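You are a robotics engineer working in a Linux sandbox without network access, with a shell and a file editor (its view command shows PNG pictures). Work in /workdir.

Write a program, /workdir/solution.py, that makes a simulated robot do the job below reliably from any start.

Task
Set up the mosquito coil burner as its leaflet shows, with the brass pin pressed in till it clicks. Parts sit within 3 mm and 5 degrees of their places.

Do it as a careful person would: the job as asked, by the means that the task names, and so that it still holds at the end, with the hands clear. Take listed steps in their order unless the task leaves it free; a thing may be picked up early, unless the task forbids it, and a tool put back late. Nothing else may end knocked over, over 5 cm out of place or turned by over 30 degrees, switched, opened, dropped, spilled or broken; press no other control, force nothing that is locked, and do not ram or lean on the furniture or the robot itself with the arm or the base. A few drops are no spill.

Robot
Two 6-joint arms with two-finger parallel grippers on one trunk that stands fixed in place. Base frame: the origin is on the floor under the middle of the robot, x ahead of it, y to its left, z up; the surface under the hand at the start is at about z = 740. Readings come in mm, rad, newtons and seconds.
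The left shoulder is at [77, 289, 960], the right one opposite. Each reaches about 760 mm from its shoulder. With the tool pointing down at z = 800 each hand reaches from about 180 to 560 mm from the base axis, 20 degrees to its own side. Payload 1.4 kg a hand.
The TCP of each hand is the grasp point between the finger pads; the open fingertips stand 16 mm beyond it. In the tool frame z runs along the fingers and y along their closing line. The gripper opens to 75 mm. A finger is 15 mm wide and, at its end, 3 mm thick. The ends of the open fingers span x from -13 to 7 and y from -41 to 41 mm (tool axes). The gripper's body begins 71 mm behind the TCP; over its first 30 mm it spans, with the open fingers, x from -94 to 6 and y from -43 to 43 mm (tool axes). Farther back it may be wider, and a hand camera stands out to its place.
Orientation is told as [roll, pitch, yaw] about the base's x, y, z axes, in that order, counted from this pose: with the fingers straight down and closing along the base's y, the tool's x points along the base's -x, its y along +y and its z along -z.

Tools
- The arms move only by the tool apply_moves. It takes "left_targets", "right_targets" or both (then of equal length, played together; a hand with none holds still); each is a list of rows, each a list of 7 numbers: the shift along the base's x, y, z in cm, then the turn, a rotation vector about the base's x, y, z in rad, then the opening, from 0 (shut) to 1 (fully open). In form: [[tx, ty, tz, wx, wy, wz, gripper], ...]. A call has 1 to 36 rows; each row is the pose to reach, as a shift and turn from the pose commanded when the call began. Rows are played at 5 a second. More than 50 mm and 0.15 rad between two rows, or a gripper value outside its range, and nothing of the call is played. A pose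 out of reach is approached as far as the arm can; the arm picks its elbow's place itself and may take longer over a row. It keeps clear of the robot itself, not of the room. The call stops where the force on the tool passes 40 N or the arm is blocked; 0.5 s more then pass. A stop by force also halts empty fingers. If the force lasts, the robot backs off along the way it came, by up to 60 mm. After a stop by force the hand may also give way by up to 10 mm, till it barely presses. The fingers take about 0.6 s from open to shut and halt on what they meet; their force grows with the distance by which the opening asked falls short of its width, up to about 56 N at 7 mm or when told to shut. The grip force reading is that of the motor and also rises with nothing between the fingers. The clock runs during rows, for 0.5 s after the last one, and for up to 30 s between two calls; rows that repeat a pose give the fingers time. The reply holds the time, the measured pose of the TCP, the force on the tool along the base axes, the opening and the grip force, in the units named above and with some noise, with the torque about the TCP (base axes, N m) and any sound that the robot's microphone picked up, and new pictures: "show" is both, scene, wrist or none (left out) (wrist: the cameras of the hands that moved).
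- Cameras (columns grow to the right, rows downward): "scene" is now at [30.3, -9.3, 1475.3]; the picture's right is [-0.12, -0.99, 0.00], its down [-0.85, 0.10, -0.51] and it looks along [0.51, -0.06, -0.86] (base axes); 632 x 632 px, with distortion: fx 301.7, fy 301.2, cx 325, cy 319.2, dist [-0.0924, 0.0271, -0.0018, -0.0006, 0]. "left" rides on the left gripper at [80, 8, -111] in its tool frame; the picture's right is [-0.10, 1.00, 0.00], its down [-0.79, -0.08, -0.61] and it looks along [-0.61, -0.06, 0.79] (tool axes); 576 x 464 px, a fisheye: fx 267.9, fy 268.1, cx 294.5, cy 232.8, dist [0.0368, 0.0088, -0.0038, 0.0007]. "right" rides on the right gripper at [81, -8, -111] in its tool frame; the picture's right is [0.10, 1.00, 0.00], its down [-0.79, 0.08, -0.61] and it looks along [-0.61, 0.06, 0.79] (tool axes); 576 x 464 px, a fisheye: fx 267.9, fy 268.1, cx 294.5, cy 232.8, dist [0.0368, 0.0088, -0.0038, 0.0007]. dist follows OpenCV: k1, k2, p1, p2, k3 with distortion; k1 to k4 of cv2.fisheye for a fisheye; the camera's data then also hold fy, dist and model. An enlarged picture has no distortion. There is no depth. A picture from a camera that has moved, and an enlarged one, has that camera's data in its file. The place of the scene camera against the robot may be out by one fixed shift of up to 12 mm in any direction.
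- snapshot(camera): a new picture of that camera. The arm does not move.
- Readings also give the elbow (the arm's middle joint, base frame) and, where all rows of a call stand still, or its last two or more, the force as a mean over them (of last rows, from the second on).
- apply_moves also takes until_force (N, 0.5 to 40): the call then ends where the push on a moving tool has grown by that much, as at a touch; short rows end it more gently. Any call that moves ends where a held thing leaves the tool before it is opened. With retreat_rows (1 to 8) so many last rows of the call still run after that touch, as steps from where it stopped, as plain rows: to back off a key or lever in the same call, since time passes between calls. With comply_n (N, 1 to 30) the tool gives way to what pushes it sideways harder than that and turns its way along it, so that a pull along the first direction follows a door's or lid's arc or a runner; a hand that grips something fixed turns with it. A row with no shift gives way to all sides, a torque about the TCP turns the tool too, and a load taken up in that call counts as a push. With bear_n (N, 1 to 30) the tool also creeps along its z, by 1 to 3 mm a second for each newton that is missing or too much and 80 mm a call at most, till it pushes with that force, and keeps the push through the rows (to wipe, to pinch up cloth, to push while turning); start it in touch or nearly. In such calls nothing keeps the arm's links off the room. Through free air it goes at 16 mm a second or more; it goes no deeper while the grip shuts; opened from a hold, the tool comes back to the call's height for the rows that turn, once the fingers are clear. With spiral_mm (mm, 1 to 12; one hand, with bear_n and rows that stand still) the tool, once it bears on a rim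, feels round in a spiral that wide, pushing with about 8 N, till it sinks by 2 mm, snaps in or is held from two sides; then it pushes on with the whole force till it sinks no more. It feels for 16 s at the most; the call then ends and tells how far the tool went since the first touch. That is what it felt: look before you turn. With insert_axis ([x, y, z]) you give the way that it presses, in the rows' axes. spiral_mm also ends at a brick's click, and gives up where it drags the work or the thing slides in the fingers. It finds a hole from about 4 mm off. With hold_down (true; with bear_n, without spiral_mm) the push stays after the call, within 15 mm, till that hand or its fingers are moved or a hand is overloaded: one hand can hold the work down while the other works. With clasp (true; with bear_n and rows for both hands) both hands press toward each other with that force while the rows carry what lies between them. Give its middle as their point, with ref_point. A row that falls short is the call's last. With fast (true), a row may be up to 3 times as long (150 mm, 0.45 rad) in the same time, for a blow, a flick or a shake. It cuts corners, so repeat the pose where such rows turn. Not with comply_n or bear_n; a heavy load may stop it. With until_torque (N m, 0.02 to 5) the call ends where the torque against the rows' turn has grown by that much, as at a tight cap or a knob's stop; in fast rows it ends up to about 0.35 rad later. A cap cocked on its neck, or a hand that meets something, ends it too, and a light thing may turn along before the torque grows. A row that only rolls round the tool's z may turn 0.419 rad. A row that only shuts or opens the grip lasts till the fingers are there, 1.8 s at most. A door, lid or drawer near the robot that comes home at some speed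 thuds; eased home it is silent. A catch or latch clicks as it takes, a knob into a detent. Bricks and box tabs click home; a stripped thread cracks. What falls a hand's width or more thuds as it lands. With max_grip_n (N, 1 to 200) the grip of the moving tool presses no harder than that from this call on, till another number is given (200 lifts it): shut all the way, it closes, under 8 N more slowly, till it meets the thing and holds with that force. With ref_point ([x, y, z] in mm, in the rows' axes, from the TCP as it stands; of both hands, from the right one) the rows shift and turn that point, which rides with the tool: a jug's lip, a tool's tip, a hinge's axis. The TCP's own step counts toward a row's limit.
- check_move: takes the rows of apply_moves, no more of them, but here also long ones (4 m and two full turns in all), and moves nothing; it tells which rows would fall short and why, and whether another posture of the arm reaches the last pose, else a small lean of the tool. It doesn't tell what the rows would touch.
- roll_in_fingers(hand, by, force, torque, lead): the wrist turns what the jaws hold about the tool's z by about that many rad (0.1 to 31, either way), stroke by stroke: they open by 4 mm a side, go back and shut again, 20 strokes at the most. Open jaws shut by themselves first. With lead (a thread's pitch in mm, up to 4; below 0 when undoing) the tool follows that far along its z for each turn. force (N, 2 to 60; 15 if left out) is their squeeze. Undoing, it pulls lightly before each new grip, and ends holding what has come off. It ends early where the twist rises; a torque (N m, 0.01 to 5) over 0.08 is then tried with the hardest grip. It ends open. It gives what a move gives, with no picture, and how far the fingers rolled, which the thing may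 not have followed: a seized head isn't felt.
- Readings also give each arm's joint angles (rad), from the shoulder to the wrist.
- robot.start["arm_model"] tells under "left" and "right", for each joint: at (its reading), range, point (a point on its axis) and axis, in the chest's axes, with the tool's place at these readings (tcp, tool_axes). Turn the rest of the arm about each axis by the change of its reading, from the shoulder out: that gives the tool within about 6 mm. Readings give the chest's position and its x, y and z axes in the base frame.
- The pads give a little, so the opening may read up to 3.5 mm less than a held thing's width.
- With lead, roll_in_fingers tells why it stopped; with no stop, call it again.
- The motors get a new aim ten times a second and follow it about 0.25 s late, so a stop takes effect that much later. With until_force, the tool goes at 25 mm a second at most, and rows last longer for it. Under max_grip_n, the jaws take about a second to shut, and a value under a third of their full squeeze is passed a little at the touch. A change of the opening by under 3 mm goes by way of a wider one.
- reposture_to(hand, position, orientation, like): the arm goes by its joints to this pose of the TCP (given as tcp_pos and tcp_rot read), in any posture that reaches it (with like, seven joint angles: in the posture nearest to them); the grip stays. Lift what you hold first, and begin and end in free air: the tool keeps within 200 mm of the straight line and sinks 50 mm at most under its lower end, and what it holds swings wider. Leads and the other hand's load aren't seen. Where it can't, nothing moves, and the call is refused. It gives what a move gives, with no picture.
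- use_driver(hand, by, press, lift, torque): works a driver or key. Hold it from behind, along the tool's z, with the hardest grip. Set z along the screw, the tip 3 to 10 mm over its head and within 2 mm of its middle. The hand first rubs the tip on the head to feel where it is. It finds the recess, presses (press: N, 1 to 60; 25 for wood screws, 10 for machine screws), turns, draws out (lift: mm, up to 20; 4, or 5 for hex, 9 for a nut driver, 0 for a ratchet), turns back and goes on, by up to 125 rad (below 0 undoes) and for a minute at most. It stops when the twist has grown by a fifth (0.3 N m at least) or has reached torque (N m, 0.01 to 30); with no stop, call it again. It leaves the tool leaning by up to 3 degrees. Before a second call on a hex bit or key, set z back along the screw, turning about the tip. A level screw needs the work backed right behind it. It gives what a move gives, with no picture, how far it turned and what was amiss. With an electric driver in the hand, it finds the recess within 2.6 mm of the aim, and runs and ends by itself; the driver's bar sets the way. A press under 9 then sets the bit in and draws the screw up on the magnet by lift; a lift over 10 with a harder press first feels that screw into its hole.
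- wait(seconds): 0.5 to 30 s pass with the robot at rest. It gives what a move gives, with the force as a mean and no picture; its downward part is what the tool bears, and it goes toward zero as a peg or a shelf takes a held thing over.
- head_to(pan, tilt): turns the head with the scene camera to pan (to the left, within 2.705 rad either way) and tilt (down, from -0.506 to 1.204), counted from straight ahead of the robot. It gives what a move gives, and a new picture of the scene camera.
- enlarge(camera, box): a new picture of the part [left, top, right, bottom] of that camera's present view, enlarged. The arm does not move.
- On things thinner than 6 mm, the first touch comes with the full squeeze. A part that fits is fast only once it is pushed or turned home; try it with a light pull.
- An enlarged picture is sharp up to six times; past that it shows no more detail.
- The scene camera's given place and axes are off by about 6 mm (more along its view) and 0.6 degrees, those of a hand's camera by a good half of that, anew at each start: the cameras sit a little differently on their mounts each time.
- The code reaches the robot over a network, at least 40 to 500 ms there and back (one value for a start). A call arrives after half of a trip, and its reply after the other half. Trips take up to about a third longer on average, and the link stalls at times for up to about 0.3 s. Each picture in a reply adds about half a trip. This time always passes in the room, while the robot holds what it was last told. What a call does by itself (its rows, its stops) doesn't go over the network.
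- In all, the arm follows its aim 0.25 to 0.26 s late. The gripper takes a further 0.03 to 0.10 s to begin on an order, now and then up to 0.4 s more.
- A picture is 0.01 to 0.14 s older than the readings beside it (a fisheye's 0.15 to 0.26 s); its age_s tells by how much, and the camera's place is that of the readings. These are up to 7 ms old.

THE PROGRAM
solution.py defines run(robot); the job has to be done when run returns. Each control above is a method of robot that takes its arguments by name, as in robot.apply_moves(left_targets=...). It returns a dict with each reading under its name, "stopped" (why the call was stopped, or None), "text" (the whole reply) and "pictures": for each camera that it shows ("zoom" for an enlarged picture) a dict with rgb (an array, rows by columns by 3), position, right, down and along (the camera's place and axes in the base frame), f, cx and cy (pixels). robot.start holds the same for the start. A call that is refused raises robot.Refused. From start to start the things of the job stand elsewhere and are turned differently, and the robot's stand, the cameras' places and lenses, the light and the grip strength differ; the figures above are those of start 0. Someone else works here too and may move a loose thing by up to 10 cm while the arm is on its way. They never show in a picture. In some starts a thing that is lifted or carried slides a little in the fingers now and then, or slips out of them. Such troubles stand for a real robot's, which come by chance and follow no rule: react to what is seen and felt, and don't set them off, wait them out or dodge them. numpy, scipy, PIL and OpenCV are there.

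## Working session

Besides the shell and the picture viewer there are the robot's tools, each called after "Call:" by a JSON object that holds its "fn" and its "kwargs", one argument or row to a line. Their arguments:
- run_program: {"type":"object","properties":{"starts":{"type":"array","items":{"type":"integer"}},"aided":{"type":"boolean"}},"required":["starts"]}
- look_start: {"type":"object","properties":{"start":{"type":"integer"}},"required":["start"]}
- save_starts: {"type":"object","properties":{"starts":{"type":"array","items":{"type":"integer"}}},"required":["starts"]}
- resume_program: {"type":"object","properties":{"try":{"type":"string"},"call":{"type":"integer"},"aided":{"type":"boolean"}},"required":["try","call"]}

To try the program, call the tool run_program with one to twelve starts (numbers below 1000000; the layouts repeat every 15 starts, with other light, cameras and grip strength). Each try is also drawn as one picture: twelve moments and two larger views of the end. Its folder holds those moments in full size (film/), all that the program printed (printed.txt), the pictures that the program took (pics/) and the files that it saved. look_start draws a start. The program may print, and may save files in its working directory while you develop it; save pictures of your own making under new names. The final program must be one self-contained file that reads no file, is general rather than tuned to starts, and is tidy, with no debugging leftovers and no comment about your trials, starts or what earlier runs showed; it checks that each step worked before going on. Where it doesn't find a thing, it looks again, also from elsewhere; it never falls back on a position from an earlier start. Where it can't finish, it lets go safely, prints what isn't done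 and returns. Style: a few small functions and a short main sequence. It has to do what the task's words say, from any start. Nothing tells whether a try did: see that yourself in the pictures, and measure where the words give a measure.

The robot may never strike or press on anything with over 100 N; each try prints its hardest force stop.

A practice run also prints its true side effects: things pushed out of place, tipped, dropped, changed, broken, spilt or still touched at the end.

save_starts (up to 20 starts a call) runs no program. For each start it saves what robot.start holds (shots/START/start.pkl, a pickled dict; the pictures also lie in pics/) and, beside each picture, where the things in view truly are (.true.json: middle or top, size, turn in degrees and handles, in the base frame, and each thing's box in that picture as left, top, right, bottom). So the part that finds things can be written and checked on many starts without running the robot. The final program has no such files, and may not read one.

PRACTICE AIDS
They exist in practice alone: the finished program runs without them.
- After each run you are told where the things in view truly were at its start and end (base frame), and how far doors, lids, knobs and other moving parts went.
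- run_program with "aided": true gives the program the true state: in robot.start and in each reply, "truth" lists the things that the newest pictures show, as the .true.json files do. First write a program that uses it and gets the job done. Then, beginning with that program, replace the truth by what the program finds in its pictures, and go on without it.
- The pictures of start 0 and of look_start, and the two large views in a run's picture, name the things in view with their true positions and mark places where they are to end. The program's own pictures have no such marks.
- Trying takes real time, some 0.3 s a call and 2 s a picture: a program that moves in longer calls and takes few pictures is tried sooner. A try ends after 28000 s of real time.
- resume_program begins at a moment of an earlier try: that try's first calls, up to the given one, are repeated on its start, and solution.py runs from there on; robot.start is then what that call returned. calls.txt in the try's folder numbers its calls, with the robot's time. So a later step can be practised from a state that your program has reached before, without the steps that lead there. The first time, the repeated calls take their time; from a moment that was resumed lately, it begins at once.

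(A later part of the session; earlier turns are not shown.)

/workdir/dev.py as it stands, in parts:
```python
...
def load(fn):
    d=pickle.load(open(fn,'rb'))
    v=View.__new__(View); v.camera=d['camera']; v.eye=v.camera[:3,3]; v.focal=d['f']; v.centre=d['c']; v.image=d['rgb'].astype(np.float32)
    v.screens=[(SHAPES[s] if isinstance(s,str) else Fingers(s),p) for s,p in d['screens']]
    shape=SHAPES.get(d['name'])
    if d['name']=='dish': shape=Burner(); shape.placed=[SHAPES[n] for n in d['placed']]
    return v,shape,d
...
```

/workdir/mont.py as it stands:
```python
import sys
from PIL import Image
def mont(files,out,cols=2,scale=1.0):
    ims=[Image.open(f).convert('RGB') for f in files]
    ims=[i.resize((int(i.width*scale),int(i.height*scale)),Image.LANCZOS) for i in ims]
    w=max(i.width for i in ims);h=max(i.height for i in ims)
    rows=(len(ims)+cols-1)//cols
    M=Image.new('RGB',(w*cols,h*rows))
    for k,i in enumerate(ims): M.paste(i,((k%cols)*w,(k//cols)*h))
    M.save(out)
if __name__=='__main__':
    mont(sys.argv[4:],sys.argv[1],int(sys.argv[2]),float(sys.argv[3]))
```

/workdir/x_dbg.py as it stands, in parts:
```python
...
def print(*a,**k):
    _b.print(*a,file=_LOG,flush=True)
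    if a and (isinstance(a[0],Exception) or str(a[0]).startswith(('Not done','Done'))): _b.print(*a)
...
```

```bash
cd /workdir && ./lg 237 | awk '/FIT pin/{f=1} f' | head -230
```

```text
FIT pin after call 51
survey []
 plan right fits True at [404. -130. 740.] lean 0 tilt 30 q [0.46 0.48 2.19 -0.1 1.55 0.02]
 plan right fits True at [404. -130. 740.] lean 0 tilt 35 q [0.45 0.48 2.27 -0.25 1.55 0.01]
pick ['right', 'pin']
 settle [398.9 -132.3 799.7] miss [0.7 0.7 2. ] F [-0.2 0. -0.6] gap 45.4 t 142.3
 settle [398.9 -132.3 781.7] miss [-0.4 0.4 0.3] F [0.3 0.7 0.7] gap 45.4 t 147.1
 settle [398.9 -132.3 769.7] miss [0.1 -0.5 1.7] F [0.3 0. 0.2] gap 45.4 t 152.3
 settle [398.9 -132.3 769.7] miss [0.1 -1.1 1.5] F [0.9 0.1 0.3] gap 45.4 t 156.5
 grip (0, 40) force 34.5 F [-1.1 -0.2 0.2] gap 24.6 t 159.7
lift ['right']
 settle [398.6 -132.5 789.3] miss [-3.2 -0.9 -1.9] F [0.3 -0.2 -1.5] gap 24.6 t 165.2
insert ['right', 'pin']
hover ['right', 'pin']
 !! call 75 apply_moves heard None stopped stopped in row 4 (right hand): the held thing left the tool; the commanded pose is now the measured one
the right arm was stopped: stopped in row 4 (right hand): the held thing left the tool; the commanded pose is now the measured one
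clear []
 grip (16.4,) force 0.1 F [0.1 -0.3 -0.4] gap 16.4 t 170.6
FIT pin after call 79
survey []
 plan left fits False at [390. -107. 763.] lean 122 tilt -82 q [0.83 0.77 1.81 -0.12 1.37 -0.24]
 plan left fits False at [389. -108. 764.] lean 123 tilt -83 q [0.78 0.82 1.7 -0.02 1.28 -0.37]
pick ['left', 'pin']
 settle [380.6 -84.7 789.4] miss [-0. -0.5 -2.4] F [0. -0.3 -0.1] gap 46.0 t 204.2
 settle [380.6 -84.7 771.4] miss [-0.9 0.8 -2.2] F [0. -0.3 -0.5] gap 46.0 t 209.2
 settle [380.6 -84.7 759.4] miss [0.4 -0.6 -0.6] F [0. -0.3 0.1] gap 46.0 t 213.9
 grip (0, 40) force 35.0 F [-0.2 0.2 -0.5] gap 25.0 t 216.9
lift ['left']
 settle [380.8 -85. 776.5] miss [-0.8 2.9 -3.1] F [-0.2 -0.2 -0.3] gap 25.0 t 222.2
the pin needs a new grip
clear []
set_down ['left']
 plan left fits True at [313. 170. 742.] lean 52 tilt -27 q [0.4 0.25 2.56 -0.09 1.46 -0.24]
 settle [303.7 177.3 788.7] miss [1.8 -2.9 0.9] F [1. -0.6 -0.5] gap 25.0 t 241.5
 settle [303.7 177.3 777.7] miss [0.5 -0.8 1.2] F [0.2 0.7 -1.1] gap 25.0 t 246.2
 settle [303.7 177.3 771.7] miss [0.7 -1.3 1.1] F [-0.6 0. -0.3] gap 25.0 t 250.6
 settle [303.7 177.3 765.7] miss [0.6 -1.1 0.4] F [0.9 -0.1 -0.6] gap 25.0 t 254.8
 settle [303.7 177.3 759.7] miss [0.2 -0. 2.5] F [0.8 0.3 -0.1] gap 25.0 t 259.1
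 settle [303.7 177.3 753.7] miss [-0.3 -0.1 8.2] F [1.4 -0.9 2. ] gap 25.0 t 263.4
 settle [303.3 177.1 760.9] miss [0.9 -0.7 1.5] F [1.2 -0.7 -0.5] gap 25.0 t 267.3
release ['left']
 grip (45.8,) force 0.0 F [1. 0.3 -0.9] gap 46.0 t 269.3
 settle [304.1 176.3 784.4] miss [-0.7 -0.1 1. ] F [-0.1 -0.5 0.6] gap 46.0 t 274.4
FIT pin after call 113
survey []
 plan left fits True at [320. 167. 742.] lean 52 tilt -27 q [0.43 0.27 2.54 -0.1 1.53 -0.08]
 plan left fits True at [320. 168. 742.] lean 48 tilt -23 q [0.44 0.37 2.51 -0.18 1.56 -0.02]
pick ['left', 'pin']
 settle [301.7 177.1 794.8] miss [0. -1.3 2.3] F [0.2 -0.3 -0.2] gap 46.0 t 305.2
 settle [301.7 177.3 776.7] miss [-0. 0.5 1.4] F [0.5 0. 0.3] gap 46.0 t 310.9
 settle [301.3 177.5 764.5] miss [0.8 -0.5 0.4] F [0.2 0.2 0.2] gap 46.0 t 315.7
 settle [301. 178.1 764.1] miss [1.5 -0.6 0.3] F [-0.2 0.2 0.8] gap 46.0 t 320.8
 grip (0, 40) force 35.2 F [0.7 -0.4 -0.7] gap 24.6 t 324.7
lift ['left']
 settle [302.3 178.2 782.3] miss [-1.2 2.1 -1.6] F [0.2 -0.1 -1.2] gap 24.6 t 330.2
insert ['left', 'pin']
hover ['left', 'pin']
 OFF [3.91 -3.4 38.19] lean 2.3 held [1.48 -0.5 8.06] bend [-1.9 2.8 -0.8] [-30. 1. 0.]
 settle [465.9 41.8 821.5] miss [-0.7 1. -3.4] F [-0.8 -0.2 -0.5] gap 24.6 t 345.2
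 OFF [-1.58 0.37 28.32] lean 1.7 held [1.44 -0.52 8.15] bend [-1.5 3. -0.6] [-30. -2. 0.]
 settle [465.9 41.9 807.6] miss [1.5 0.1 -0.6] F [1.5 -1. -0.7] gap 24.6 t 350.4
 OFF [1.6 -0.26 16.69] lean 0.6 held [1.56 -0.51 7.92] bend [-1.4 3. -0.6] [-30. -2. 0.]
 settle [465.8 41.8 807.3] miss [0.4 -0.9 -0.7] F [0.8 -1.6 -0.6] gap 24.6 t 355.1
 OFF [0.77 0.11 17.15] lean 0.3 held [1.5 -0.52 8.04] bend [-1.5 3.1 -0.7] [-30. -1. 0.]
 settle [465.3 42.2 800.4] miss [-1.5 0.6 -1.4] F [0.2 -1. -0.6] gap 24.6 t 361.4
 settle [465.3 42.2 797.9] miss [0.1 0.3 1.3] F [-0.9 0.2 -0.3] gap 24.6 t 365.6
 settle [465.3 42.2 795.4] miss [0.4 0.6 0.6] F [-0.9 0.8 0.1] gap 24.6 t 369.9
 OFF [0.28 0.75 6.32] lean 0.1 held [1.58 -0.5 7.9 ] bend [-1.5 3.1 -0.7] [-29. -1. 1.]
 settle [465.8 41.9 788.8] miss [1.8 -0.4 4. ] F [-0.7 -0.3 0.2] gap 24.6 t 375.7
 OFF [1.07 -0.6 1.05] lean 0.3 held [0.06 -0.63 9.58] bend [-1.5 3.1 -0.7] [-29. -1. 1.]
press ['left']
 push 14 F [-0.5 -0.5 13.7] gap 24.6 t 379.3
 push 0 F [-1.3 -0.2 1.4] gap 24.6 t 381.8
 OFF [1.26 -0.71 1.69] lean 1.3 held [0.35 -0.61 8.94] bend [-1.5 3.2 -0.6] [-30. -3. 0.]
 push 20 F [-0.2 -0.7 18. ] gap 24.6 t 385.3
 push 0 F [0.6 -0.2 -0.9] gap 24.6 t 387.8
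 OFF [0.82 -0.65 1.18] lean 0.9 held [0.15 -0.67 9.38] bend [-1.5 3.2 -0.6] [-29. -1. 0.]
 push 27 F [0.1 -0.7 23.9] gap 24.6 t 391.3
 push 0 F [0. 0.3 0.2] gap 24.6 t 393.9
 OFF [-2.75 -1.24 -3.94] lean 4.0 held [-2.47 -1.09 10.87] bend [-1.4 3. -0.6] [-30. -2. 0.]
the pin does not click home
clear []
release ['left']
 grip (45.8,) force 0.1 F [-0.2 -0.8 -0.2] gap 45.6 t 396.8
 settle [464.7 40.6 812. ] miss [-0.2 0.5 0.7] F [-1. 1.9 -0.6] gap 45.6 t 401.9
FIT pin after call 175
survey []
 plan left fits True at [453. 34. 771.] lean 83 tilt 43 q [0.9 1.03 1.37 0.72 2.22 -1.65]
 plan left fits True at [454. 33. 771.] lean 83 tilt 43 q [0.9 0.98 1.49 0.59 2.21 -1.75]
pick ['left', 'pin']
 settle [429.5 19.1 811.5] miss [1.5 0.7 0.4] F [0.7 -0.5 -0.1] gap 45.6 t 443.1
 settle [429.5 19.2 793.5] miss [-1.3 2.6 -2. ] F [-0.2 -0.2 -0.2] gap 45.6 t 447.9
 settle [429.5 19.2 781.5] miss [3. -1.9 7. ] F [-0.4 0.2 0.3] gap 45.6 t 452.6
 settle [429.5 19.1 781.5] miss [2.2 -2.3 7.1] F [-1. 0.2 1.5] gap 45.6 t 457.0
 settle [429.5 19.1 781.5] miss [2.4 -2.4 7.1] F [-0.2 -0.9 3.6] gap 45.6 t 461.5
 settle [429.5 19.1 781.5] miss [2.3 -2.5 6.6] F [-0.2 -0.9 3.8] gap 45.6 t 466.1
 settle [429.5 19.1 781.5] miss [2.3 -2.5 6.8] F [0.4 -1.7 5.1] gap 45.6 t 470.5
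the left hand has met something
clear []
FIT pin after call 205
survey []
 plan left fits True at [453. 35. 771.] lean 83 tilt 43 q [0.9 1.04 1.37 0.71 2.22 -1.65]
 plan left fits True at [454. 33. 771.] lean 83 tilt 43 q [0.9 0.98 1.49 0.59 2.21 -1.75]
pick ['left', 'pin']
 settle [429.7 19.3 811.5] miss [-2.6 0.9 -1.6] F [0.5 0.1 0.1] gap 45.6 t 518.8
 settle [429.7 19.3 793.5] miss [0.1 0.2 0.1] F [-0.3 -0.4 -1.1] gap 45.6 t 523.6
 settle [429.7 19.3 781.5] miss [2.1 -2.5 6.8] F [0.4 0.9 0.9] gap 45.6 t 528.4
 settle [429.7 19.3 781.5] miss [1.9 -2.1 7.1] F [-0.7 -0.8 2.7] gap 45.6 t 532.9
 settle [429.7 19.3 781.5] miss [1.4 -2.7 7. ] F [-1. -0.8 3. ] gap 45.6 t 537.4
 settle [429.7 19.3 781.5] miss [2. -2.5 7. ] F [-1.2 -1.5 4.2] gap 45.6 t 541.8
 settle [429.8 19.3 781.5] miss [1.7 -2.6 6.9] F [-2.2 0.5 4.6] gap 45.6 t 546.2
 settle [429.8 19.3 781.5] miss [1.7 -2.7 6.5] F [-2.1 0.3 5.6] gap 45.6 t 550.6
cannot get the fingers round the pin
clear []
FIT pin after call 236
survey []
 plan left fits True at [453. 35. 771.] lean 84 tilt 44 q [0.9 1.04 1.37 0.71 2.22 -1.65]
 plan left fits True at [454. 33. 771.] lean 83 tilt 43 q [0.9 0.98 1.49 0.59 2.21 -1.75]
pick ['left', 'pin']
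 settle [430. 19.4 811.5] miss [-1.2 -3.8 -1. ] F [-0.3 1.3 0.3] gap 45.6 t 592.6
 settle [430. 19.4 793.5] miss [0.7 -0.7 2.1] F [-1.4 1.8 -0.8] gap 45.6 t 597.4
 settle [430. 19.4 781.5] miss [2.7 -0.7 6.7] F [-0.4 0. 2. ] gap 45.6 t 602.5
 settle [430. 19.4 781.5] miss [2.5 -1.1 6.9] F [0. 0.3 2.8] gap 45.6 t 607.0
 settle [430. 19.4 781.5] miss [2.4 -1.4 6.7] F [-0.6 0.9 2.8] gap 45.6 t 611.3
 settle [430. 19.4 781.5] miss [2.5 -1.5 6.5] F [-1. -1.3 4.8] gap 45.6 t 615.7
 settle [430. 19.4 781.5] miss [2.3 -1.7 6.9] F [-0.3 -0.1 4.4] gap 45.6 t 620.1
 settle [430.1 19.4 781.5] miss [2.9 -0.8 6.5] F [-0.7 -1.5 5.9] gap 45.6 t 624.5
cannot get the fingers round the pin
clear []
FIT pin after call 267
survey []
 plan left fits True at [453. 35. 771.] lean 83 tilt 43 q [0.9 1.04 1.37 0.7 2.22 -1.66]
 plan left fits True at [454. 33. 771.] lean 83 tilt 43 q [0.9 0.98 1.49 0.59 2.21 -1.76]
pick ['left', 'pin']
 settle [430.2 19.4 811.5] miss [-2.4 -0.1 -3.3] F [-0.5 1.2 -0.6] gap 45.6 t 670.6
 settle [430.2 19.5 793.6] miss [-0.4 0.4 -4.2] F [-1. 0.7 0. ] gap 45.6 t 675.4
 settle [430.2 19.4 781.6] miss [1.6 -1.1 7.2] F [-1.1 0.2 1.8] gap 45.6 t 680.2
 settle [430.2 19.4 781.5] miss [1.2 -2.3 6.9] F [0.8 0.2 3.7] gap 45.6 t 684.6
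 settle [430.2 19.4 781.5] miss [1.8 -2.4 6.8] F [-2.2 0.5 4.1] gap 45.6 t 689.1
 settle [430.2 19.4 781.5] miss [1.5 -2.1 6.8] F [-2.9 0.6 5.2] gap 45.8 t 693.6
the left hand has met something
clear []
FIT pin after call 299
survey []
 plan right fits True at [454. 35. 771.] lean 83 tilt -33 q [0.72 0.68 2.03 -0.48 1.66 0.09]
 plan right fits True at [454. 34. 771.] lean 83 tilt -33 q [0.74 0.7 2. -0.48 1.68 0.11]
pick ['right', 'pin']
 settle [429.8 18.6 810.2] miss [-0.7 -0.6 -1.2] F [-0.1 -0.8 0.3] gap 45.4 t 741.3
 settle [429.9 18.7 792.4] miss [-1.9 -1.5 -2.6] F [-0.9 0.6 -0.3] gap 45.4 t 747.0
 settle [429.7 18.6 780.2] miss [0.9 1.6 1.4] F [-0.6 0.6 0.3] gap 45.4 t 752.7
the pin is not where it was
clear []
FIT pin after call 325
survey []
 plan left fits True at [454. 35. 771.] lean 83 tilt 43 q [0.9 1.04 1.37 0.71 2.22 -1.66]
 plan left fits True at [455. 33. 771.] lean 83 tilt 43 q [0.9 0.98 1.49 0.59 2.21 -1.75]
pick ['left', 'pin']
 settle [430.7 19.6 811.5] miss [0.3 1.4 -2.4] F [0.4 0.7 1. ] gap 45.6 t 797.6
 settle [430.7 19.6 793.5] miss [1.6 -0.7 -1. ] F [-0.3 0.8 0.3] gap 45.6 t 802.3
 settle [430.7 19.6 781.5] miss [2.9 -0.6 6.8] F [-0.9 -0.9 1.7] gap 45.6 t 807.1
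 settle [430.7 19.6 781.5] miss [2.5 -1.7 6.8] F [0. -0.6 1.9] gap 45.6 t 811.6
 settle [430.7 19.6 781.5] miss [2.2 -1.7 6.9] F [-1.1 0. 4.4] gap 45.6 t 816.0
 settle [430.7 19.6 781.5] miss [2.5 -1.6 6.1] F [-1.1 -0.1 5.7] gap 45.6 t 820.4
 settle [430.7 19.6 781.5] miss [2.6 -1.6 6.8] F [-0.9 -0.3 5.6] gap 45.6 t 824.7
 settle [430.7 19.6 781.6] miss [2.5 -1.5 6.8] F [0.9 -1.5 5.7] gap 45.6 t 829.0
cannot get the fingers round the pin
clear []
FIT pin after call 359
survey []
 plan left fits True at [454. 35. 771.] lean 83 tilt 43 q [0.9 1.04 1.37 0.7 2.22 -1.66]
 plan left fits True at [455. 33. 771.] lean 83 tilt 43 q [0.9 0.98 1.49 0.59 2.21 -1.75]
pick ['left', 'pin']
 settle [430.5 19.7 811.5] miss [-0.9 -0.7 0.8] F [-0.2 -0.7 -0.3] gap 45.6 t 872.3
 settle [430.6 19.7 793.6] miss [-0.9 -0.8 -1.5] F [-0.7 0.7 0.2] gap 45.6 t 877.1
 settle [430.5 19.7 781.5] miss [2.4 -1.7 7. ] F [-0.3 0.3 0.8] gap 45.6 t 881.9
 settle [430.5 19.7 781.5] miss [3. -1.2 6.5] F [0.3 1.2 1.7] gap 45.6 t 886.3
 settle [430.5 19.7 781.5] miss [2.6 -1.9 6.8] F [0. -1.3 4.1] gap 45.6 t 890.7
 settle [430.5 19.7 781.5] miss [2.3 -2. 6.8] F [-0.7 -1.1 4.1] gap 45.6 t 895.2
 settle [430.6 19.7 781.6] miss [2.3 -2. 6.6] F [-0.8 -0.3 5.4] gap 45.6 t 899.6
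 settle [430.6 19.7 781.6] miss [2.5 -2. 6.5] F [-1.7 1.2 6. ] gap 45.6 t 904.1
cannot get the fingers round the pin
clear []
FIT pin after call 390
survey []
 plan right fits True at [454. 35. 771.] lean 83 tilt -33 q [0.73 0.73 1.96 -0.46 1.66 0.1 ]
 plan right fits True at [455. 35. 772.] lean 84 tilt -34 q [0.73 0.71 2. -0.47 1.69 0.12]
pick ['right', 'pin']
 settle [430.2 18.9 810.4] miss [-0.9 0.5 -0.8] F [0.1 -0.5 -0.4] gap 45.4 t 946.2
 settle [430.3 19. 792.5] miss [1.8 0.3 1.8] F [-0.2 -0.2 -0.3] gap 45.4 t 951.7
 settle [430.3 18.8 780.5] miss [-0.7 0.3 -0.7] F [0. -0.2 0.1] gap 45.4 t 957.7
the pin is not where it was
clear []
FIT pin after call 415
survey []
 plan left fits True at [454. 35. 771.] lean 83 tilt 43 q [0.9 1.04 1.37 0.7 2.22 -1.66]
 plan left fits True at [455. 34. 771.] lean 83 tilt 43 q [0.9 0.98 1.49 0.58 2.21 -1.76]
pick ['left', 'pin']
 settle [431. 19.8 811.6] miss [-0.1 0. -1. ] F [-0.3 0.4 0.7] gap 45.6 t 1003.1
 settle [431. 19.8 793.6] miss [-0.1 -1. -0.9] F [0.1 -0.8 -0.8] gap 45.6 t 1007.9
 settle [431. 19.8 781.6] miss [1.6 -1.4 6.7] F [-1. 0.2 1. ] gap 45.6 t 1012.7
 settle [430.9 19.8 781.5] miss [1.9 -0.1 6.6] F [-0.2 -0.2 1.7] gap 45.6 t 1017.1
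 settle [431. 19.8 781.6] miss [1.7 -0.9 6.9] F [-0.8 0.4 2.5] gap 45.6 t 1021.5
 settle [431. 19.8 781.6] miss [1.7 -1.3 6.5] F [-1.1 0.4 4.9] gap 45.6 t 1025.9
 settle [431. 19.8 781.6] miss [1.5 -1.5 6.5] F [-1.1 -1. 5.7] gap 45.6 t 1030.3
the left hand has met something
clear []
Not done, still to be fitted: pin, coil, cover.
```

View /workdir/runs/045_start237/film.png

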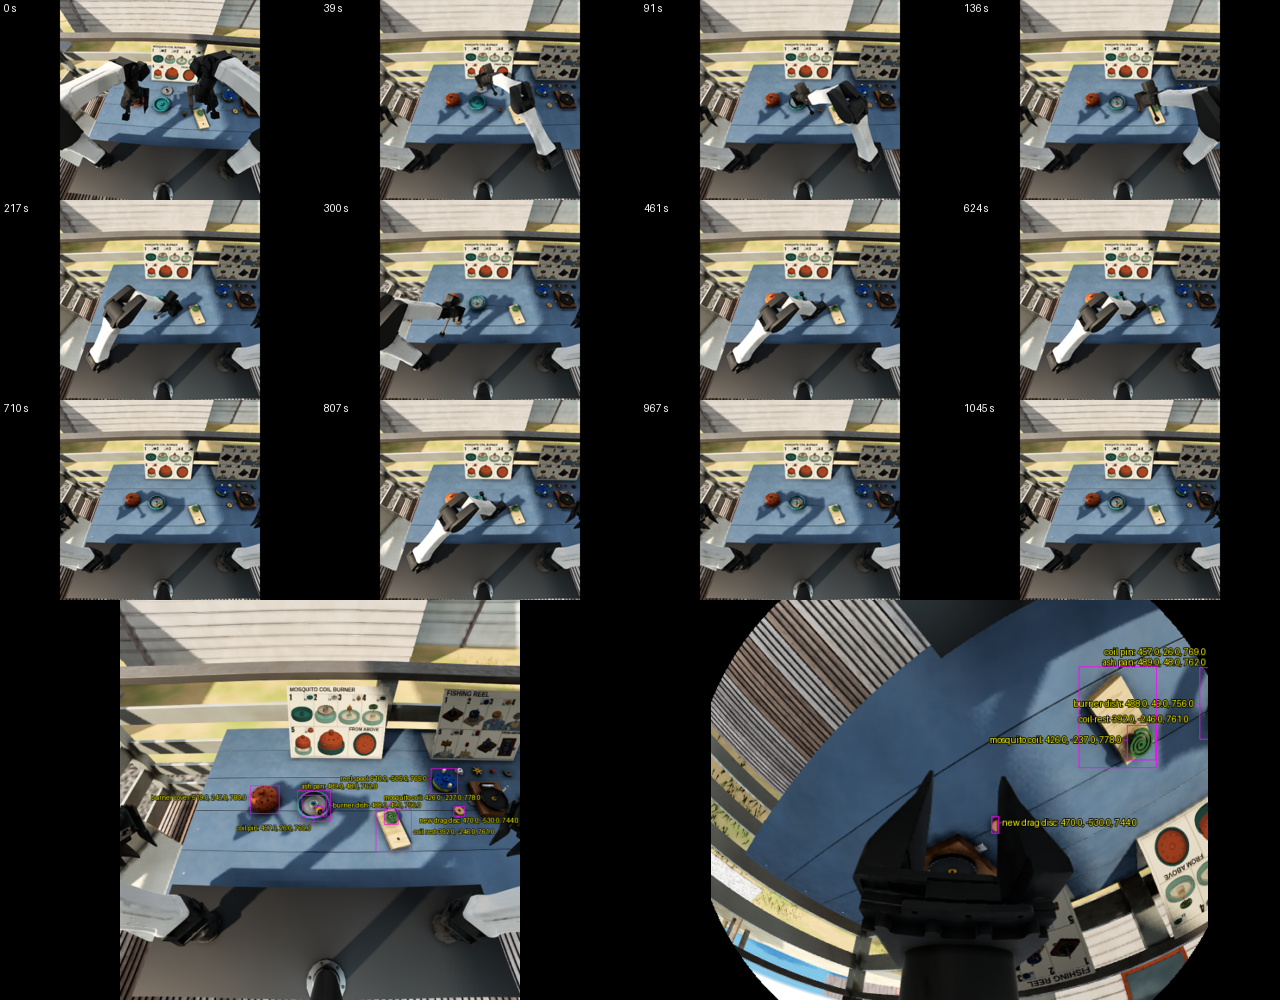

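```bash
cd /workdir && d=runs/045_start237; awk '/FIT pin after call 113/{f=1} f' $d/log.txt | grep -v glide | head -75 | cut -c1-170; cat $d/calls.txt | sed -n 145,180p | cut -c1-200
```

```text
FIT pin after call 113
survey []
      #56 dish 0.86 at [468.9  44.8 740.2] lean 0.3 moved [-3.1  8.8  8.3] 0.6s
      #57 pin 0.53 at [288.2 163.4 783. ] lean 5.6 moved [-21.8 -14.6  56.2] 0.3s
      #58 pin 0.86 at [322.4 168.3 736.8] lean 50.8 moved [29.2 -9.7  1.9] 0.7s
      #59 pin 0.48 at [311.9 187.9 763.2] lean 87.2 moved [23.4  9.9 14.9] 0.8s
      #60 pin 0.67 at [298.1 181.  755.5] lean 126.3 moved [ 6.3  3.  -4.2] 0.3s
      #61 coil 0.91 at [ 405.9 -238.4  779.2] lean 0.2 moved [-18.1   9.6  33.5] 1.0s
      #62 cover 0.80 at [505.4 243.4 731.3] lean 1.6 moved [-16.6  -8.6  23.1] 0.9s
  plan left fits True at [320. 167. 742.] lean 52 tilt -27 q [ 0.43  0.27  2.54 -0.1   1.53 -0.08]
      #63 pin 0.78 at [326.9 162.4 723.7] lean 48.5 moved [  6.5  -4.5 -18.8] 5.2s
  plan left fits True at [320. 168. 742.] lean 48 tilt -23 q [ 0.44  0.37  2.51 -0.18  1.56 -0.02]
      #64 pin 0.67 at [319.8 170.  746.6] lean 50.1 moved [-0.3  2.1  5. ] 0.5s
pick ['left', 'pin']
    settle [301.7 177.1 794.8] miss [ 0.  -1.3  2.3] F [ 0.2 -0.3 -0.2] gap 46.0 t 305.2
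      #65 pin 0.62 at [320.8 167.4 743.6] lean 50.9 moved [ 0.3 -0.4  1.6] 0.3s
      #66 pin 0.60 at [320.5 167.3 743.5] lean 50.3 moved [-0.  -0.5  1.5] 1.6s
    settle [301.7 177.3 776.7] miss [-0.   0.5  1.4] F [0.5 0.  0.3] gap 46.0 t 310.9
      #67 pin 0.68 at [321.1 166.8 745. ] lean 53.7 moved [ 0.6 -0.5  2.8] 0.1s
    settle [301.3 177.5 764.5] miss [ 0.8 -0.5  0.4] F [0.2 0.2 0.2] gap 46.0 t 315.7
      #68 pin 0.64 at [320.5 165.1 744.7] lean 53.6 moved [-0.5 -1.8  1.6] 0.2s
      #69 pin 0.65 at [320.1 165.1 747. ] lean 57.3 moved [-0.9 -1.7  3.9] 0.8s
    settle [301.  178.1 764.1] miss [ 1.5 -0.6  0.3] F [-0.2  0.2  0.8] gap 46.0 t 320.8
      #70 pin 0.63 at [321.1 165.3 743.8] lean 55.6 moved [ 0.1 -0.2 -0.4] 0.1s
      #71 pin 0.60 at [321.  165.6 744.1] lean 55.8 moved [-0.   0.1 -0.2] 0.7s
    grip (0, 40) force 35.2 F [ 0.7 -0.4 -0.7] gap 24.6 t 324.7
lift ['left']
    settle [302.3 178.2 782.3] miss [-1.2  2.1 -1.6] F [ 0.2 -0.1 -1.2] gap 24.6 t 330.2
      #72 pin 0.60 at [318.4 169.2 760.3] lean 53.8 moved [-1.   1.3  0.5] 0.3s
insert ['left', 'pin']
hover ['left', 'pin']
      #73 pin 0.61 at [466.6  43.5 801.6] lean 1.3 moved [-0.   0.   0.2] 0.3s
      #74 dish 0.85 at [459.1  46.9 742.2] lean 3.5 moved [-9.9  2.   2.2] 4.1s
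  OFF [ 3.91 -3.4  38.19] lean 2.3 held [ 1.48 -0.5   8.06] bend [-1.9  2.8 -0.8] [-30.   1.   0.]
    settle [465.9  41.8 821.5] miss [-0.7  1.  -3.4] F [-0.8 -0.2 -0.5] gap 24.6 t 345.2
      #75 pin 0.60 at [467.9  46.3 789.5] lean 1.2 moved [ 0.   0.3 -0.1] 0.1s
      #76 dish 0.80 at [469.5  45.5 739.7] lean 0.5 moved [ 0.5  0.6 -0.3] 0.4s
  OFF [-1.58  0.37 28.32] lean 1.7 held [ 1.44 -0.52  8.15] bend [-1.5  3.  -0.6] [-30.  -2.   0.]
    settle [465.9  41.9 807.6] miss [ 1.5  0.1 -0.6] F [ 1.5 -1.  -0.7] gap 24.6 t 350.4
      #77 pin 0.60 at [470.5  44.8 778.6] lean 0.6 moved [ 0.  -0.2  0.3] 0.1s
      #78 dish 0.81 at [468.9  45.  740.4] lean 0.1 moved [-0.1  0.1  0.4] 0.3s
  OFF [ 1.6  -0.26 16.69] lean 0.6 held [ 1.56 -0.51  7.92] bend [-1.4  3.  -0.6] [-30.  -2.   0.]
    settle [465.8  41.8 807.3] miss [ 0.4 -0.9 -0.7] F [ 0.8 -1.6 -0.6] gap 24.6 t 355.1
      #79 pin 0.60 at [469.4  44.  778.1] lean 0.1 moved [ 0.   0.  -0.1] 0.2s
      #80 dish 0.81 at [468.5  43.9 739.5] lean 0.2 moved [-0.5 -1.  -0.5] 0.3s
  OFF [ 0.77  0.11 17.15] lean 0.3 held [ 1.5  -0.52  8.04] bend [-1.5  3.1 -0.7] [-30.  -1.   0.]
    settle [465.3  42.2 800.4] miss [-1.5  0.6 -1.4] F [ 0.2 -1.  -0.6] gap 24.6 t 361.4
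    settle [465.3  42.2 797.9] miss [0.1 0.3 1.3] F [-0.9  0.2 -0.3] gap 24.6 t 365.6
    settle [465.3  42.2 795.4] miss [0.4 0.6 0.6] F [-0.9  0.8  0.1] gap 24.6 t 369.9
      #81 pin 0.60 at [468.8  45.8 767.7] lean 0.2 moved [-0.   0.   0.2] 0.2s
      #82 dish 0.82 at [468.5  45.  739.9] lean 0.0 moved [-0.5  0.2 -0.1] 0.4s
  OFF [0.28 0.75 6.32] lean 0.1 held [ 1.58 -0.5   7.9 ] bend [-1.5  3.1 -0.7] [-29.  -1.   1.]
    settle [465.8  41.9 788.8] miss [ 1.8 -0.4  4. ] F [-0.7 -0.3  0.2] gap 24.6 t 375.7
      #83 pin 0.60 at [470.3  44.3 762.4] lean 0.3 moved [-0.9 -0.3 -2.1] 0.4s
      #84 dish 0.82 at [469.2  44.9 739.9] lean 0.0 moved [ 0.2  0.  -0.1] 0.3s
  OFF [ 1.07 -0.6   1.05] lean 0.3 held [ 0.06 -0.63  9.58] bend [-1.5  3.1 -0.7] [-29.  -1.   1.]
press ['left']
    push 14 F [-0.5 -0.5 13.7] gap 24.6 t 379.3
    push 0 F [-1.3 -0.2  1.4] gap 24.6 t 381.8
      #85 pin 0.60 at [470.9  45.9 763.3] lean 1.1 moved [ 0.3 -0.   0.7] 0.1s
      #86 dish 0.82 at [469.6  46.5 740.1] lean 0.2 moved [0.6 1.7 0.1] 0.4s
  OFF [ 1.26 -0.71  1.69] lean 1.3 held [ 0.35 -0.61  8.94] bend [-1.5  3.2 -0.6] [-30.  -3.   0.]
    push 20 F [-0.2 -0.7 18. ] gap 24.6 t 385.3
    push 0 F [ 0.6 -0.2 -0.9] gap 24.6 t 387.8
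      #87 pin 0.55 at [469.2  42.4 762.7] lean 1.0 moved [-0.3  0.3 -0.5] 0.2s
      #88 dish 0.82 at [468.4  43.  740. ] lean 0.1 moved [-0.6 -1.8 -0. ] 0.9s
  OFF [ 0.82 -0.65  1.18] lean 0.9 held [ 0.15 -0.67  9.38] bend [-1.5  3.2 -0.6] [-29.  -1.   0.]
    push 27 F [ 0.1 -0.7 23.9] gap 24.6 t 391.3
    push 0 F [0.  0.3 0.2] gap 24.6 t 393.9
      #89 pin 0.58 at [467.4  44.9 757.7] lean 4.1 moved [-0.7  0.3 -2.3] 0.1s
      #90 dish 0.81 at [470.2  46.2 740.2] lean 0.1 moved [1.2 1.3 0.2] 0.3s
  OFF [-2.75 -1.24 -3.94] lean 4.0 held [-2.47 -1.09 10.87] bend [-1.4  3.  -0.6] [-30.  -2.   0.]
the pin does not click home
clear []
release ['left']
145 345.9 s enlarge
146 350.4 s apply_moves
147 350.6 s enlarge
148 351.0 s enlarge
149 355.1 s apply_moves
150 355.3 s enlarge
151 355.7 s enlarge
152 361.4 s apply_moves
153 365.6 s apply_moves
154 369.9 s apply_moves
155 370.2 s enlarge
156 370.6 s enlarge
157 375.7 s apply_moves
158 375.8 s enlarge
159 376.4 s enlarge
160 379.3 s apply_moves
161 381.8 s apply_moves
162 382.0 s enlarge
163 382.4 s enlarge
164 385.3 s apply_moves
165 387.8 s apply_moves
166 388.0 s enlarge
167 388.4 s enlarge
168 391.3 s apply_moves
169 393.9 s apply_moves
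170 394.1 s enlarge
171 394.5 s enlarge
172 396.8 s apply_moves
173 401.9 s apply_moves
174 403.6 s apply_moves
175 411.3 s apply_moves
176 412.5 s head_to
177 412.8 s enlarge
178 413.2 s enlarge
179 413.9 s enlarge
180 415.4 s enlarge
```

```bash
cd /workdir && d=runs/045_start237; python3 mont.py tmp/m.jpg 4 0.7 $d/v058.jpg $d/v063.jpg $d/v065.jpg $d/v071.jpg $d/v072.jpg $d/v073.jpg $d/v079.jpg $d/v080.jpg $d/v083.jpg $d/v084.jpg $d/v089.jpg $d/v090.jpg
```

```text
(no output)
```

View /workdir/tmp/m.jpg

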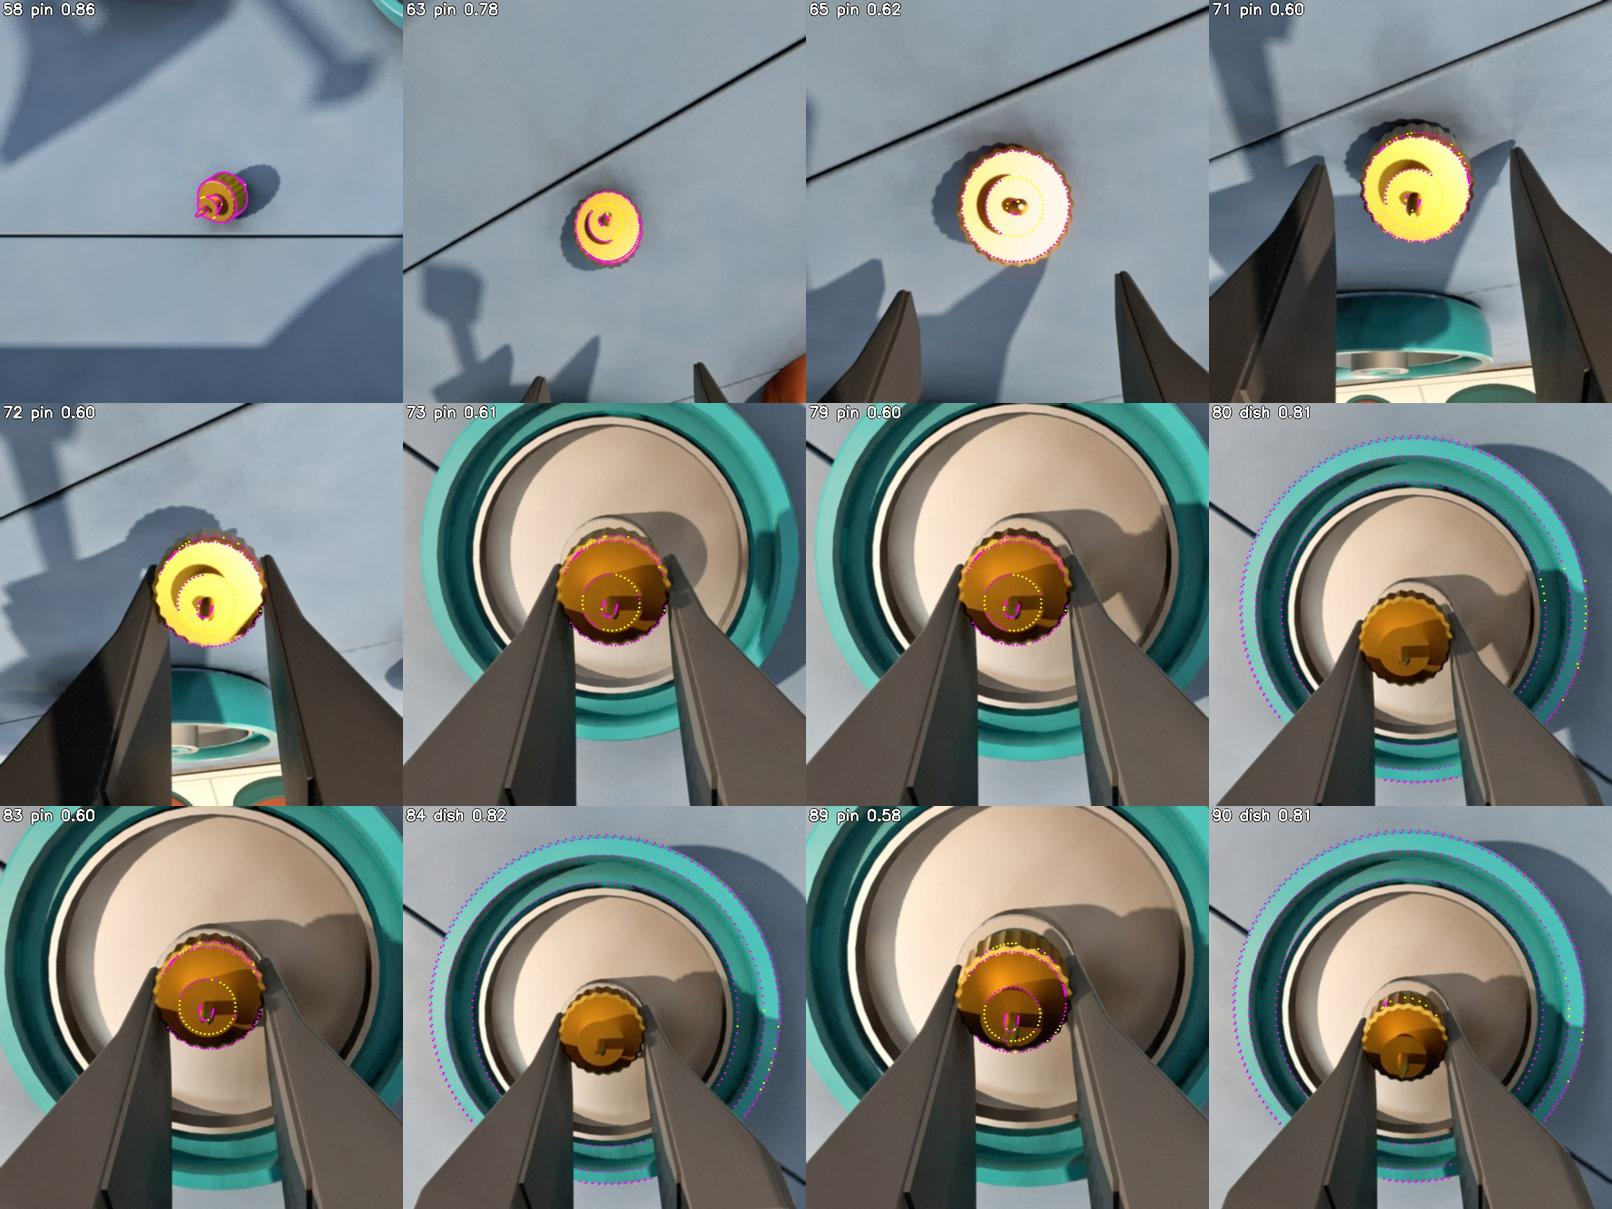

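```bash
cd /workdir && cat x_tru.py; ./lg 266 | awk '/FIT pin/{f=1} /FIT coil/{f=0} f' | grep -v settle
```

```text
# ---- development: truth at each sight
_TR={}
_ga=_Proxy.__getattr__
def _ga2(s,k):
    g=_ga(s,k)
    def h(*a,**kw):
        r=g(*a,**kw)
        for t in r.get('truth') or []: _TR[t['name']]=t
        return r
    return h
_Proxy.__getattr__=_ga2
_sight=Table.sight
def _sight2(self,arm,*a):
    r=_sight(self,arm,*a)
    N={'ash pan':'ash pan','pin':'coil pin','coil':'mosquito coil','cover':'burner cover'}
    try:
        c=np.array(_TR[N[arm.load.name]]['centre']);d=np.array(_TR['burner dish']['centre']);p=np.array(_TR['coil pin']['centre'])
        print('  TRUE',c-d-UP*(arm.load.seat+arm.load.height/2-16.5),'pin',p-d)
    except KeyError as e: print('  TRUE ?',e)
    return r
Table.sight=_sight2
_fit3=Job.fit
def _fit4(self,part):
    if part is COVER: raise SystemError('stop')
    return _fit3(self,part)
Job.fit=_fit4
FIT pin after call 51
survey []
 plan right fits True at [608. -186. 740.] lean 0 tilt 30 q [0.21 1. 1.23 0.39 1.57 0. ]
the pin is not where it was
clear []
FIT pin after call 63
survey []
 plan right fits False at [623. -76. 763.] lean 122 tilt -83 q [0.24 1.28 0.74 0.7 1. -0.88]
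 plan right fits False at [623. -76. 764.] lean 123 tilt 93 q [0.14 1.36 0.68 0.92 1.08 1.94]
pick ['right', 'pin']
 grip (0, 40) force 33.3 F [-2.9 0.7 -0.2] gap 24.8 t 199.5
lift ['right']
the pin needs a new grip
clear []
set_down ['right']
 plan left fits True at [292. 125. 742.] lean 52 tilt 22 q [0.18 0.59 2.24 0.43 1.11 1.27]
release ['right']
 grip (45.8,) force 0.1 F [-1.1 0.7 -0.4] gap 45.7 t 252.5
FIT pin after call 98
survey []
 plan left fits True at [302. 125. 742.] lean 52 tilt 22 q [0.18 0.6 2.21 0.43 1.11 1.29]
 plan left fits True at [302. 125. 743.] lean 54 tilt 24 q [0.2 0.58 2.24 0.4 1.1 1.34]
pick ['left', 'pin']
 grip (0, 40) force 32.6 F [1.2 -0.5 -0.1] gap 24.5 t 307.8
lift ['left']
insert ['left', 'pin']
hover ['left', 'pin']
 OFF [-3.38 -5.56 44.62] lean 0.5 held [0.34 0.14 10.58] bend [-2.2 3.1 0.6] [12. 7. -3.]
 OFF [-2.9 0.12 27.65] lean 0.7 held [0.3 0.08 10.62] bend [-2.3 3.1 0.6] [11. 6. -3.]
 OFF [-1.02 1.53 16.87] lean 0.5 held [0.5 0.16 10.36] bend [-2.2 2.9 0.6] [10. 7. -3.]
 OFF [-0.48 -1.21 17.43] lean 0.2 held [0.38 0.11 10.52] bend [-2.3 3. 0.7] [10. 6. -3.]
 OFF [0.77 -0.64 17.03] lean 0.1 held [0.32 0.1 10.58] bend [-2.2 3. 0.6] [10. 7. -3.]
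 OFF [-0.06 0.07 7.46] lean 0.2 held [0.56 0.15 10.3 ] bend [-2.2 2.9 0.6] [10. 7. -3.]
 OFF [-0.34 0.31 4.56] lean 0.1 held [0.76 0.16 10.04] bend [-2.3 3. 0.7] [10. 6. -3.]
press ['left']
 !! call 144 apply_moves heard snap stopped None
 push 14 F [0.5 -1.2 12.3] gap 24.5 t 374.1 HEARD snap
 push 0 F [-0.5 0. -0.9] gap 24.5 t 376.7
 OFF [-0.36 0.3 -0.32] lean 0.2 held [0.75 0.16 9.99] bend [-2.3 3. 0.7] [10. 6. -3.]
release ['left']
 grip (45.8,) force 0.1 F [-0.9 0.4 -0.8] gap 45.4 t 380.1
check ['left', 'pin']
 CHECK [-0.02 -0.11 -1.07] 0.9 0.84
clear []
```

```bash
cd /workdir && cp solution.py tmp/sol_dbg.py && cat > solution.py <<'E'
import numpy as np
def run(robot):
    r=robot.snapshot(camera="left")
    print(r['left_tcp_pos'],r['left_tcp_rot'],r['left_finger_gap'])
    for t in r.get('truth') or []:
        if t['name'] in('coil pin','burner dish','ash pan'): print(t)
    r=robot.enlarge(camera="left",box=[200,120,400,320])
    r=robot.head_to(pan=0.05,tilt=1.0)
    r=robot.enlarge(camera="scene",box=[250,270,360,380])
E
```

```text
(no output)
```

Call:
{"fn": "resume_program", "kwargs": {
  "try": "045_start237",
  "call": 157,
  "aided": true
}}

```text
start 237: the program crashed; ended at 376 s after 1 calls; force stops 0; side effects: burner pin is still touched; picture: runs/046_start237/film.png
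truly, at the start (base frame, mm): burner dish middle [487.0, 48.0, 756.0], turned 173.0 degrees; ash pan middle [638.0, 14.0, 750.0], turned 20.0 degrees; mosquito coil middle [426.0, -237.0, 778.0], turned -76.0 degrees; burner cover middle [519.0, 245.0, 780.0], turned 5.0 degrees; coil pin middle [422.0, -127.0, 761.0], turned -41.0 degrees; coil rest middle [392.0, -246.0, 761.0], turned -76.0 degrees
truly, at the end (base frame, mm): burner dish middle [487.0, 48.0, 756.0], turned 173.0 degrees; ash pan middle [488.0, 48.0, 762.0], turned 19.0 degrees; mosquito coil middle [426.0, -237.0, 778.0], turned -76.0 degrees; burner cover middle [519.0, 245.0, 780.0], turned 5.0 degrees; coil pin middle [491.0, 49.0, 795.0], turned -129.0 degrees; coil rest middle [392.0, -246.0, 761.0], turned -76.0 degrees; new drag disc middle [470.0, -530.0, 744.0], turned -90.0 degrees; burner leaflet middle [852.0, -47.0, 873.0], turned -91.0 degrees; reel spool middle [610.0, -505.0, 765.0], turned -90.0 degrees
Traceback (most recent call last):
  File "solution.py", line 4, in run
    print(r['left_tcp_pos'],r['left_tcp_rot'],r['left_finger_gap'])
          ~^^^^^^^^^^^^^^^^
KeyError: 'left_tcp_pos'
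```

Call:
{"fn": "resume_program", "kwargs": {
  "try": "045_start237",
  "call": 169,
  "aided": true
}}

```text
start 237: the program crashed; ended at 394 s after 1 calls; force stops 0; side effects: burner pin is still touched; picture: runs/047_start237/film.png
truly, at the start (base frame, mm): burner dish middle [487.0, 48.0, 756.0], turned 173.0 degrees; ash pan middle [638.0, 14.0, 750.0], turned 20.0 degrees; mosquito coil middle [426.0, -237.0, 778.0], turned -76.0 degrees; burner cover middle [519.0, 245.0, 780.0], turned 5.0 degrees; coil pin middle [422.0, -127.0, 761.0], turned -41.0 degrees; coil rest middle [392.0, -246.0, 761.0], turned -76.0 degrees
truly, at the end (base frame, mm): burner dish middle [487.0, 48.0, 756.0], turned 173.0 degrees; ash pan middle [488.0, 48.0, 762.0], turned 19.0 degrees; mosquito coil middle [426.0, -237.0, 778.0], turned -76.0 degrees; burner cover middle [519.0, 245.0, 780.0], turned 5.0 degrees; coil pin middle [490.0, 48.0, 794.0], turned -130.0 degrees; coil rest middle [392.0, -246.0, 761.0], turned -76.0 degrees; new drag disc middle [470.0, -530.0, 744.0], turned -90.0 degrees; burner leaflet middle [852.0, -47.0, 873.0], turned -91.0 degrees; reel spool middle [610.0, -505.0, 765.0], turned -90.0 degrees
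Traceback (most recent call last):
  File "solution.py", line 4, in run
    print(r['left_tcp_pos'],r['left_tcp_rot'],r['left_finger_gap'])
          ~^^^^^^^^^^^^^^^^
KeyError: 'left_tcp_pos'
```

```bash
cd /workdir && cp tmp/sol_dbg.py solution.py && cat dev.py | head -60; ls t*.py; python3 - <<'E'
import pickle,cv2,numpy as np
ims=[]
for n in (71,79,89):
    d=pickle.load(open(f'runs/045_start237/v{n:03d}.pkl','rb'))
    a=cv2.imread(f'runs/045_start237/v{n:03d}.jpg')
    r=d['rgb'][...,::-1]; r=(255*(r/255.)**.6).astype(np.uint8); r=cv2.resize(r,(576,576))
    ims.append(np.vstack([cv2.resize(x[140:400,165:425],None,fx=2,fy=2,interpolation=cv2.INTER_CUBIC) for x in (r,a)]))
cv2.imwrite('tmp/m.jpg',np.hstack(ims))
E
```

```text
import glob,os
import numpy as np, cv2
def source(): return ''.join(open(f).read() for f in sorted(glob.glob('/workdir/src/*.py')))
exec(compile(source(),'core','exec'))
def overlay(v,items,k=1,size=None,text=''):
    im=np.clip(v.image,0,255).astype(np.uint8); im=(255*(im/255.)**.75).astype(np.uint8)
    if k!=1: im=cv2.resize(im,None,fx=k,fy=k,interpolation=cv2.INTER_CUBIC)
    for shape,pose in items:
        P,D=v.outline(shape,pose,shape.size/25)
        if len(P)==0: continue
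        uv,n=v.trace(pose,P,D); d,w=v.nearest_edges(uv,n,1.5)
        for u,g in zip(uv,w>.3): cv2.circle(im,tuple((((u+.5)*k-.5)*16).round().astype(int)),14,(255,0,255) if g else (255,255,0),-1,cv2.LINE_AA,4)
    if size: im=cv2.resize(im,(size,size),interpolation=cv2.INTER_AREA)
    cv2.putText(im,text,(4,16),0,.5,(0,0,0),3);cv2.putText(im,text,(4,16),0,.5,(255,255,255),1)
    return im
def sheet(ims,cols,fn):
    from PIL import Image
    ims=list(ims)
    while len(ims)%cols: ims.append(ims[0]*0)
    Image.fromarray(np.vstack([np.hstack(ims[i:i+cols]) for i in range(0,len(ims),cols)])).save(fn)
NAMES={'burner dish':DISH,'ash pan':PAN,'coil pin':PIN,'mosquito coil':COIL,'burner cover':COVER}
def tool(r,h): return frame(r[h+'_tcp_pos'],Rotation.from_euler('xyz',r[h+'_tcp_rot']).as_matrix()@FINGERS_DOWN)
import pickle
SHAPES={p.name:p for p in (DISH,)+STEPS}
def load(fn):
    d=pickle.load(open(fn,'rb'))
    v=View.__new__(View); v.camera=d['camera']; v.eye=v.camera[:3,3]; v.focal=d['f']; v.centre=d['c']; v.image=d['rgb'].astype(np.float32)
    v.screens=[(SHAPES[s] if isinstance(s,str) else Fingers(s),p) for s,p in d['screens']]
    shape=SHAPES.get(d['name'])
    if d['name']=='dish': shape=Burner(); shape.placed=[SHAPES[n] for n in d['placed']]
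    return v,shape,d
np.set_printoptions(precision=2,suppress=True,linewidth=170)
def job_from(fn):
    st=pickle.load(open(fn,'rb'))
    class R: start=st['start']
    J=Job(R); T=J.table; by={p.name:p for p in STEPS}; by['dish']=T.burner
    for a,d in zip(J.arms,st['arms']): a.__dict__.update(d)
    T.burner.placed=tuple(by[n] for n in st['placed']); T.done=st['done']; T.where={by[n]:v for n,v in st['where'].items()}; T.coil_rest=st['rest']
    return J
import json
def job_layout(s):
    N={'burner dish':'dish','ash pan':PAN,'coil pin':PIN,'mosquito coil':COIL,'burner cover':COVER}
    class R: start=pickle.load(open(f'shots/{s}/start.pkl','rb'))
    J=Job(R); T=J.table; tr={}
    for f in glob.glob(f'shots/{s}/pics/*.true.json'):
        d=json.load(open(f)); d=d if isinstance(d,list) else d.get('things',d)
        for t in d: tr[t['name']]=t
    for n,p in N.items():
        p=T.burner if p=='dish' else p; t=tr[n]
        T.where[p]=frame(t['centre'][:2]+[775.5 if p is COIL else 740],turn(UP*np.radians(t['yaw']-90)) if p is COIL else np.eye(3))
    pose=T.where[COIL]; T.coil_rest=[(*carry(pose, X * x)[:2], radius, TABLE + top) for x, radius, top in ((0, 10, 43), (0, 45, 18), (70, 50, 18))]
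    return J
t1.py
t10.py
t11.py
t12.py
t13.py
t14.py
t15.py
t16.py
t17.py
t18.py
t19.py
t2.py
t20.py
t21.py
t22.py
t23.py
t24.py
t25.py
t25w.py
t3.py
t4.py
t5.py
t6.py
t7.py
t8.py
t9.py
```

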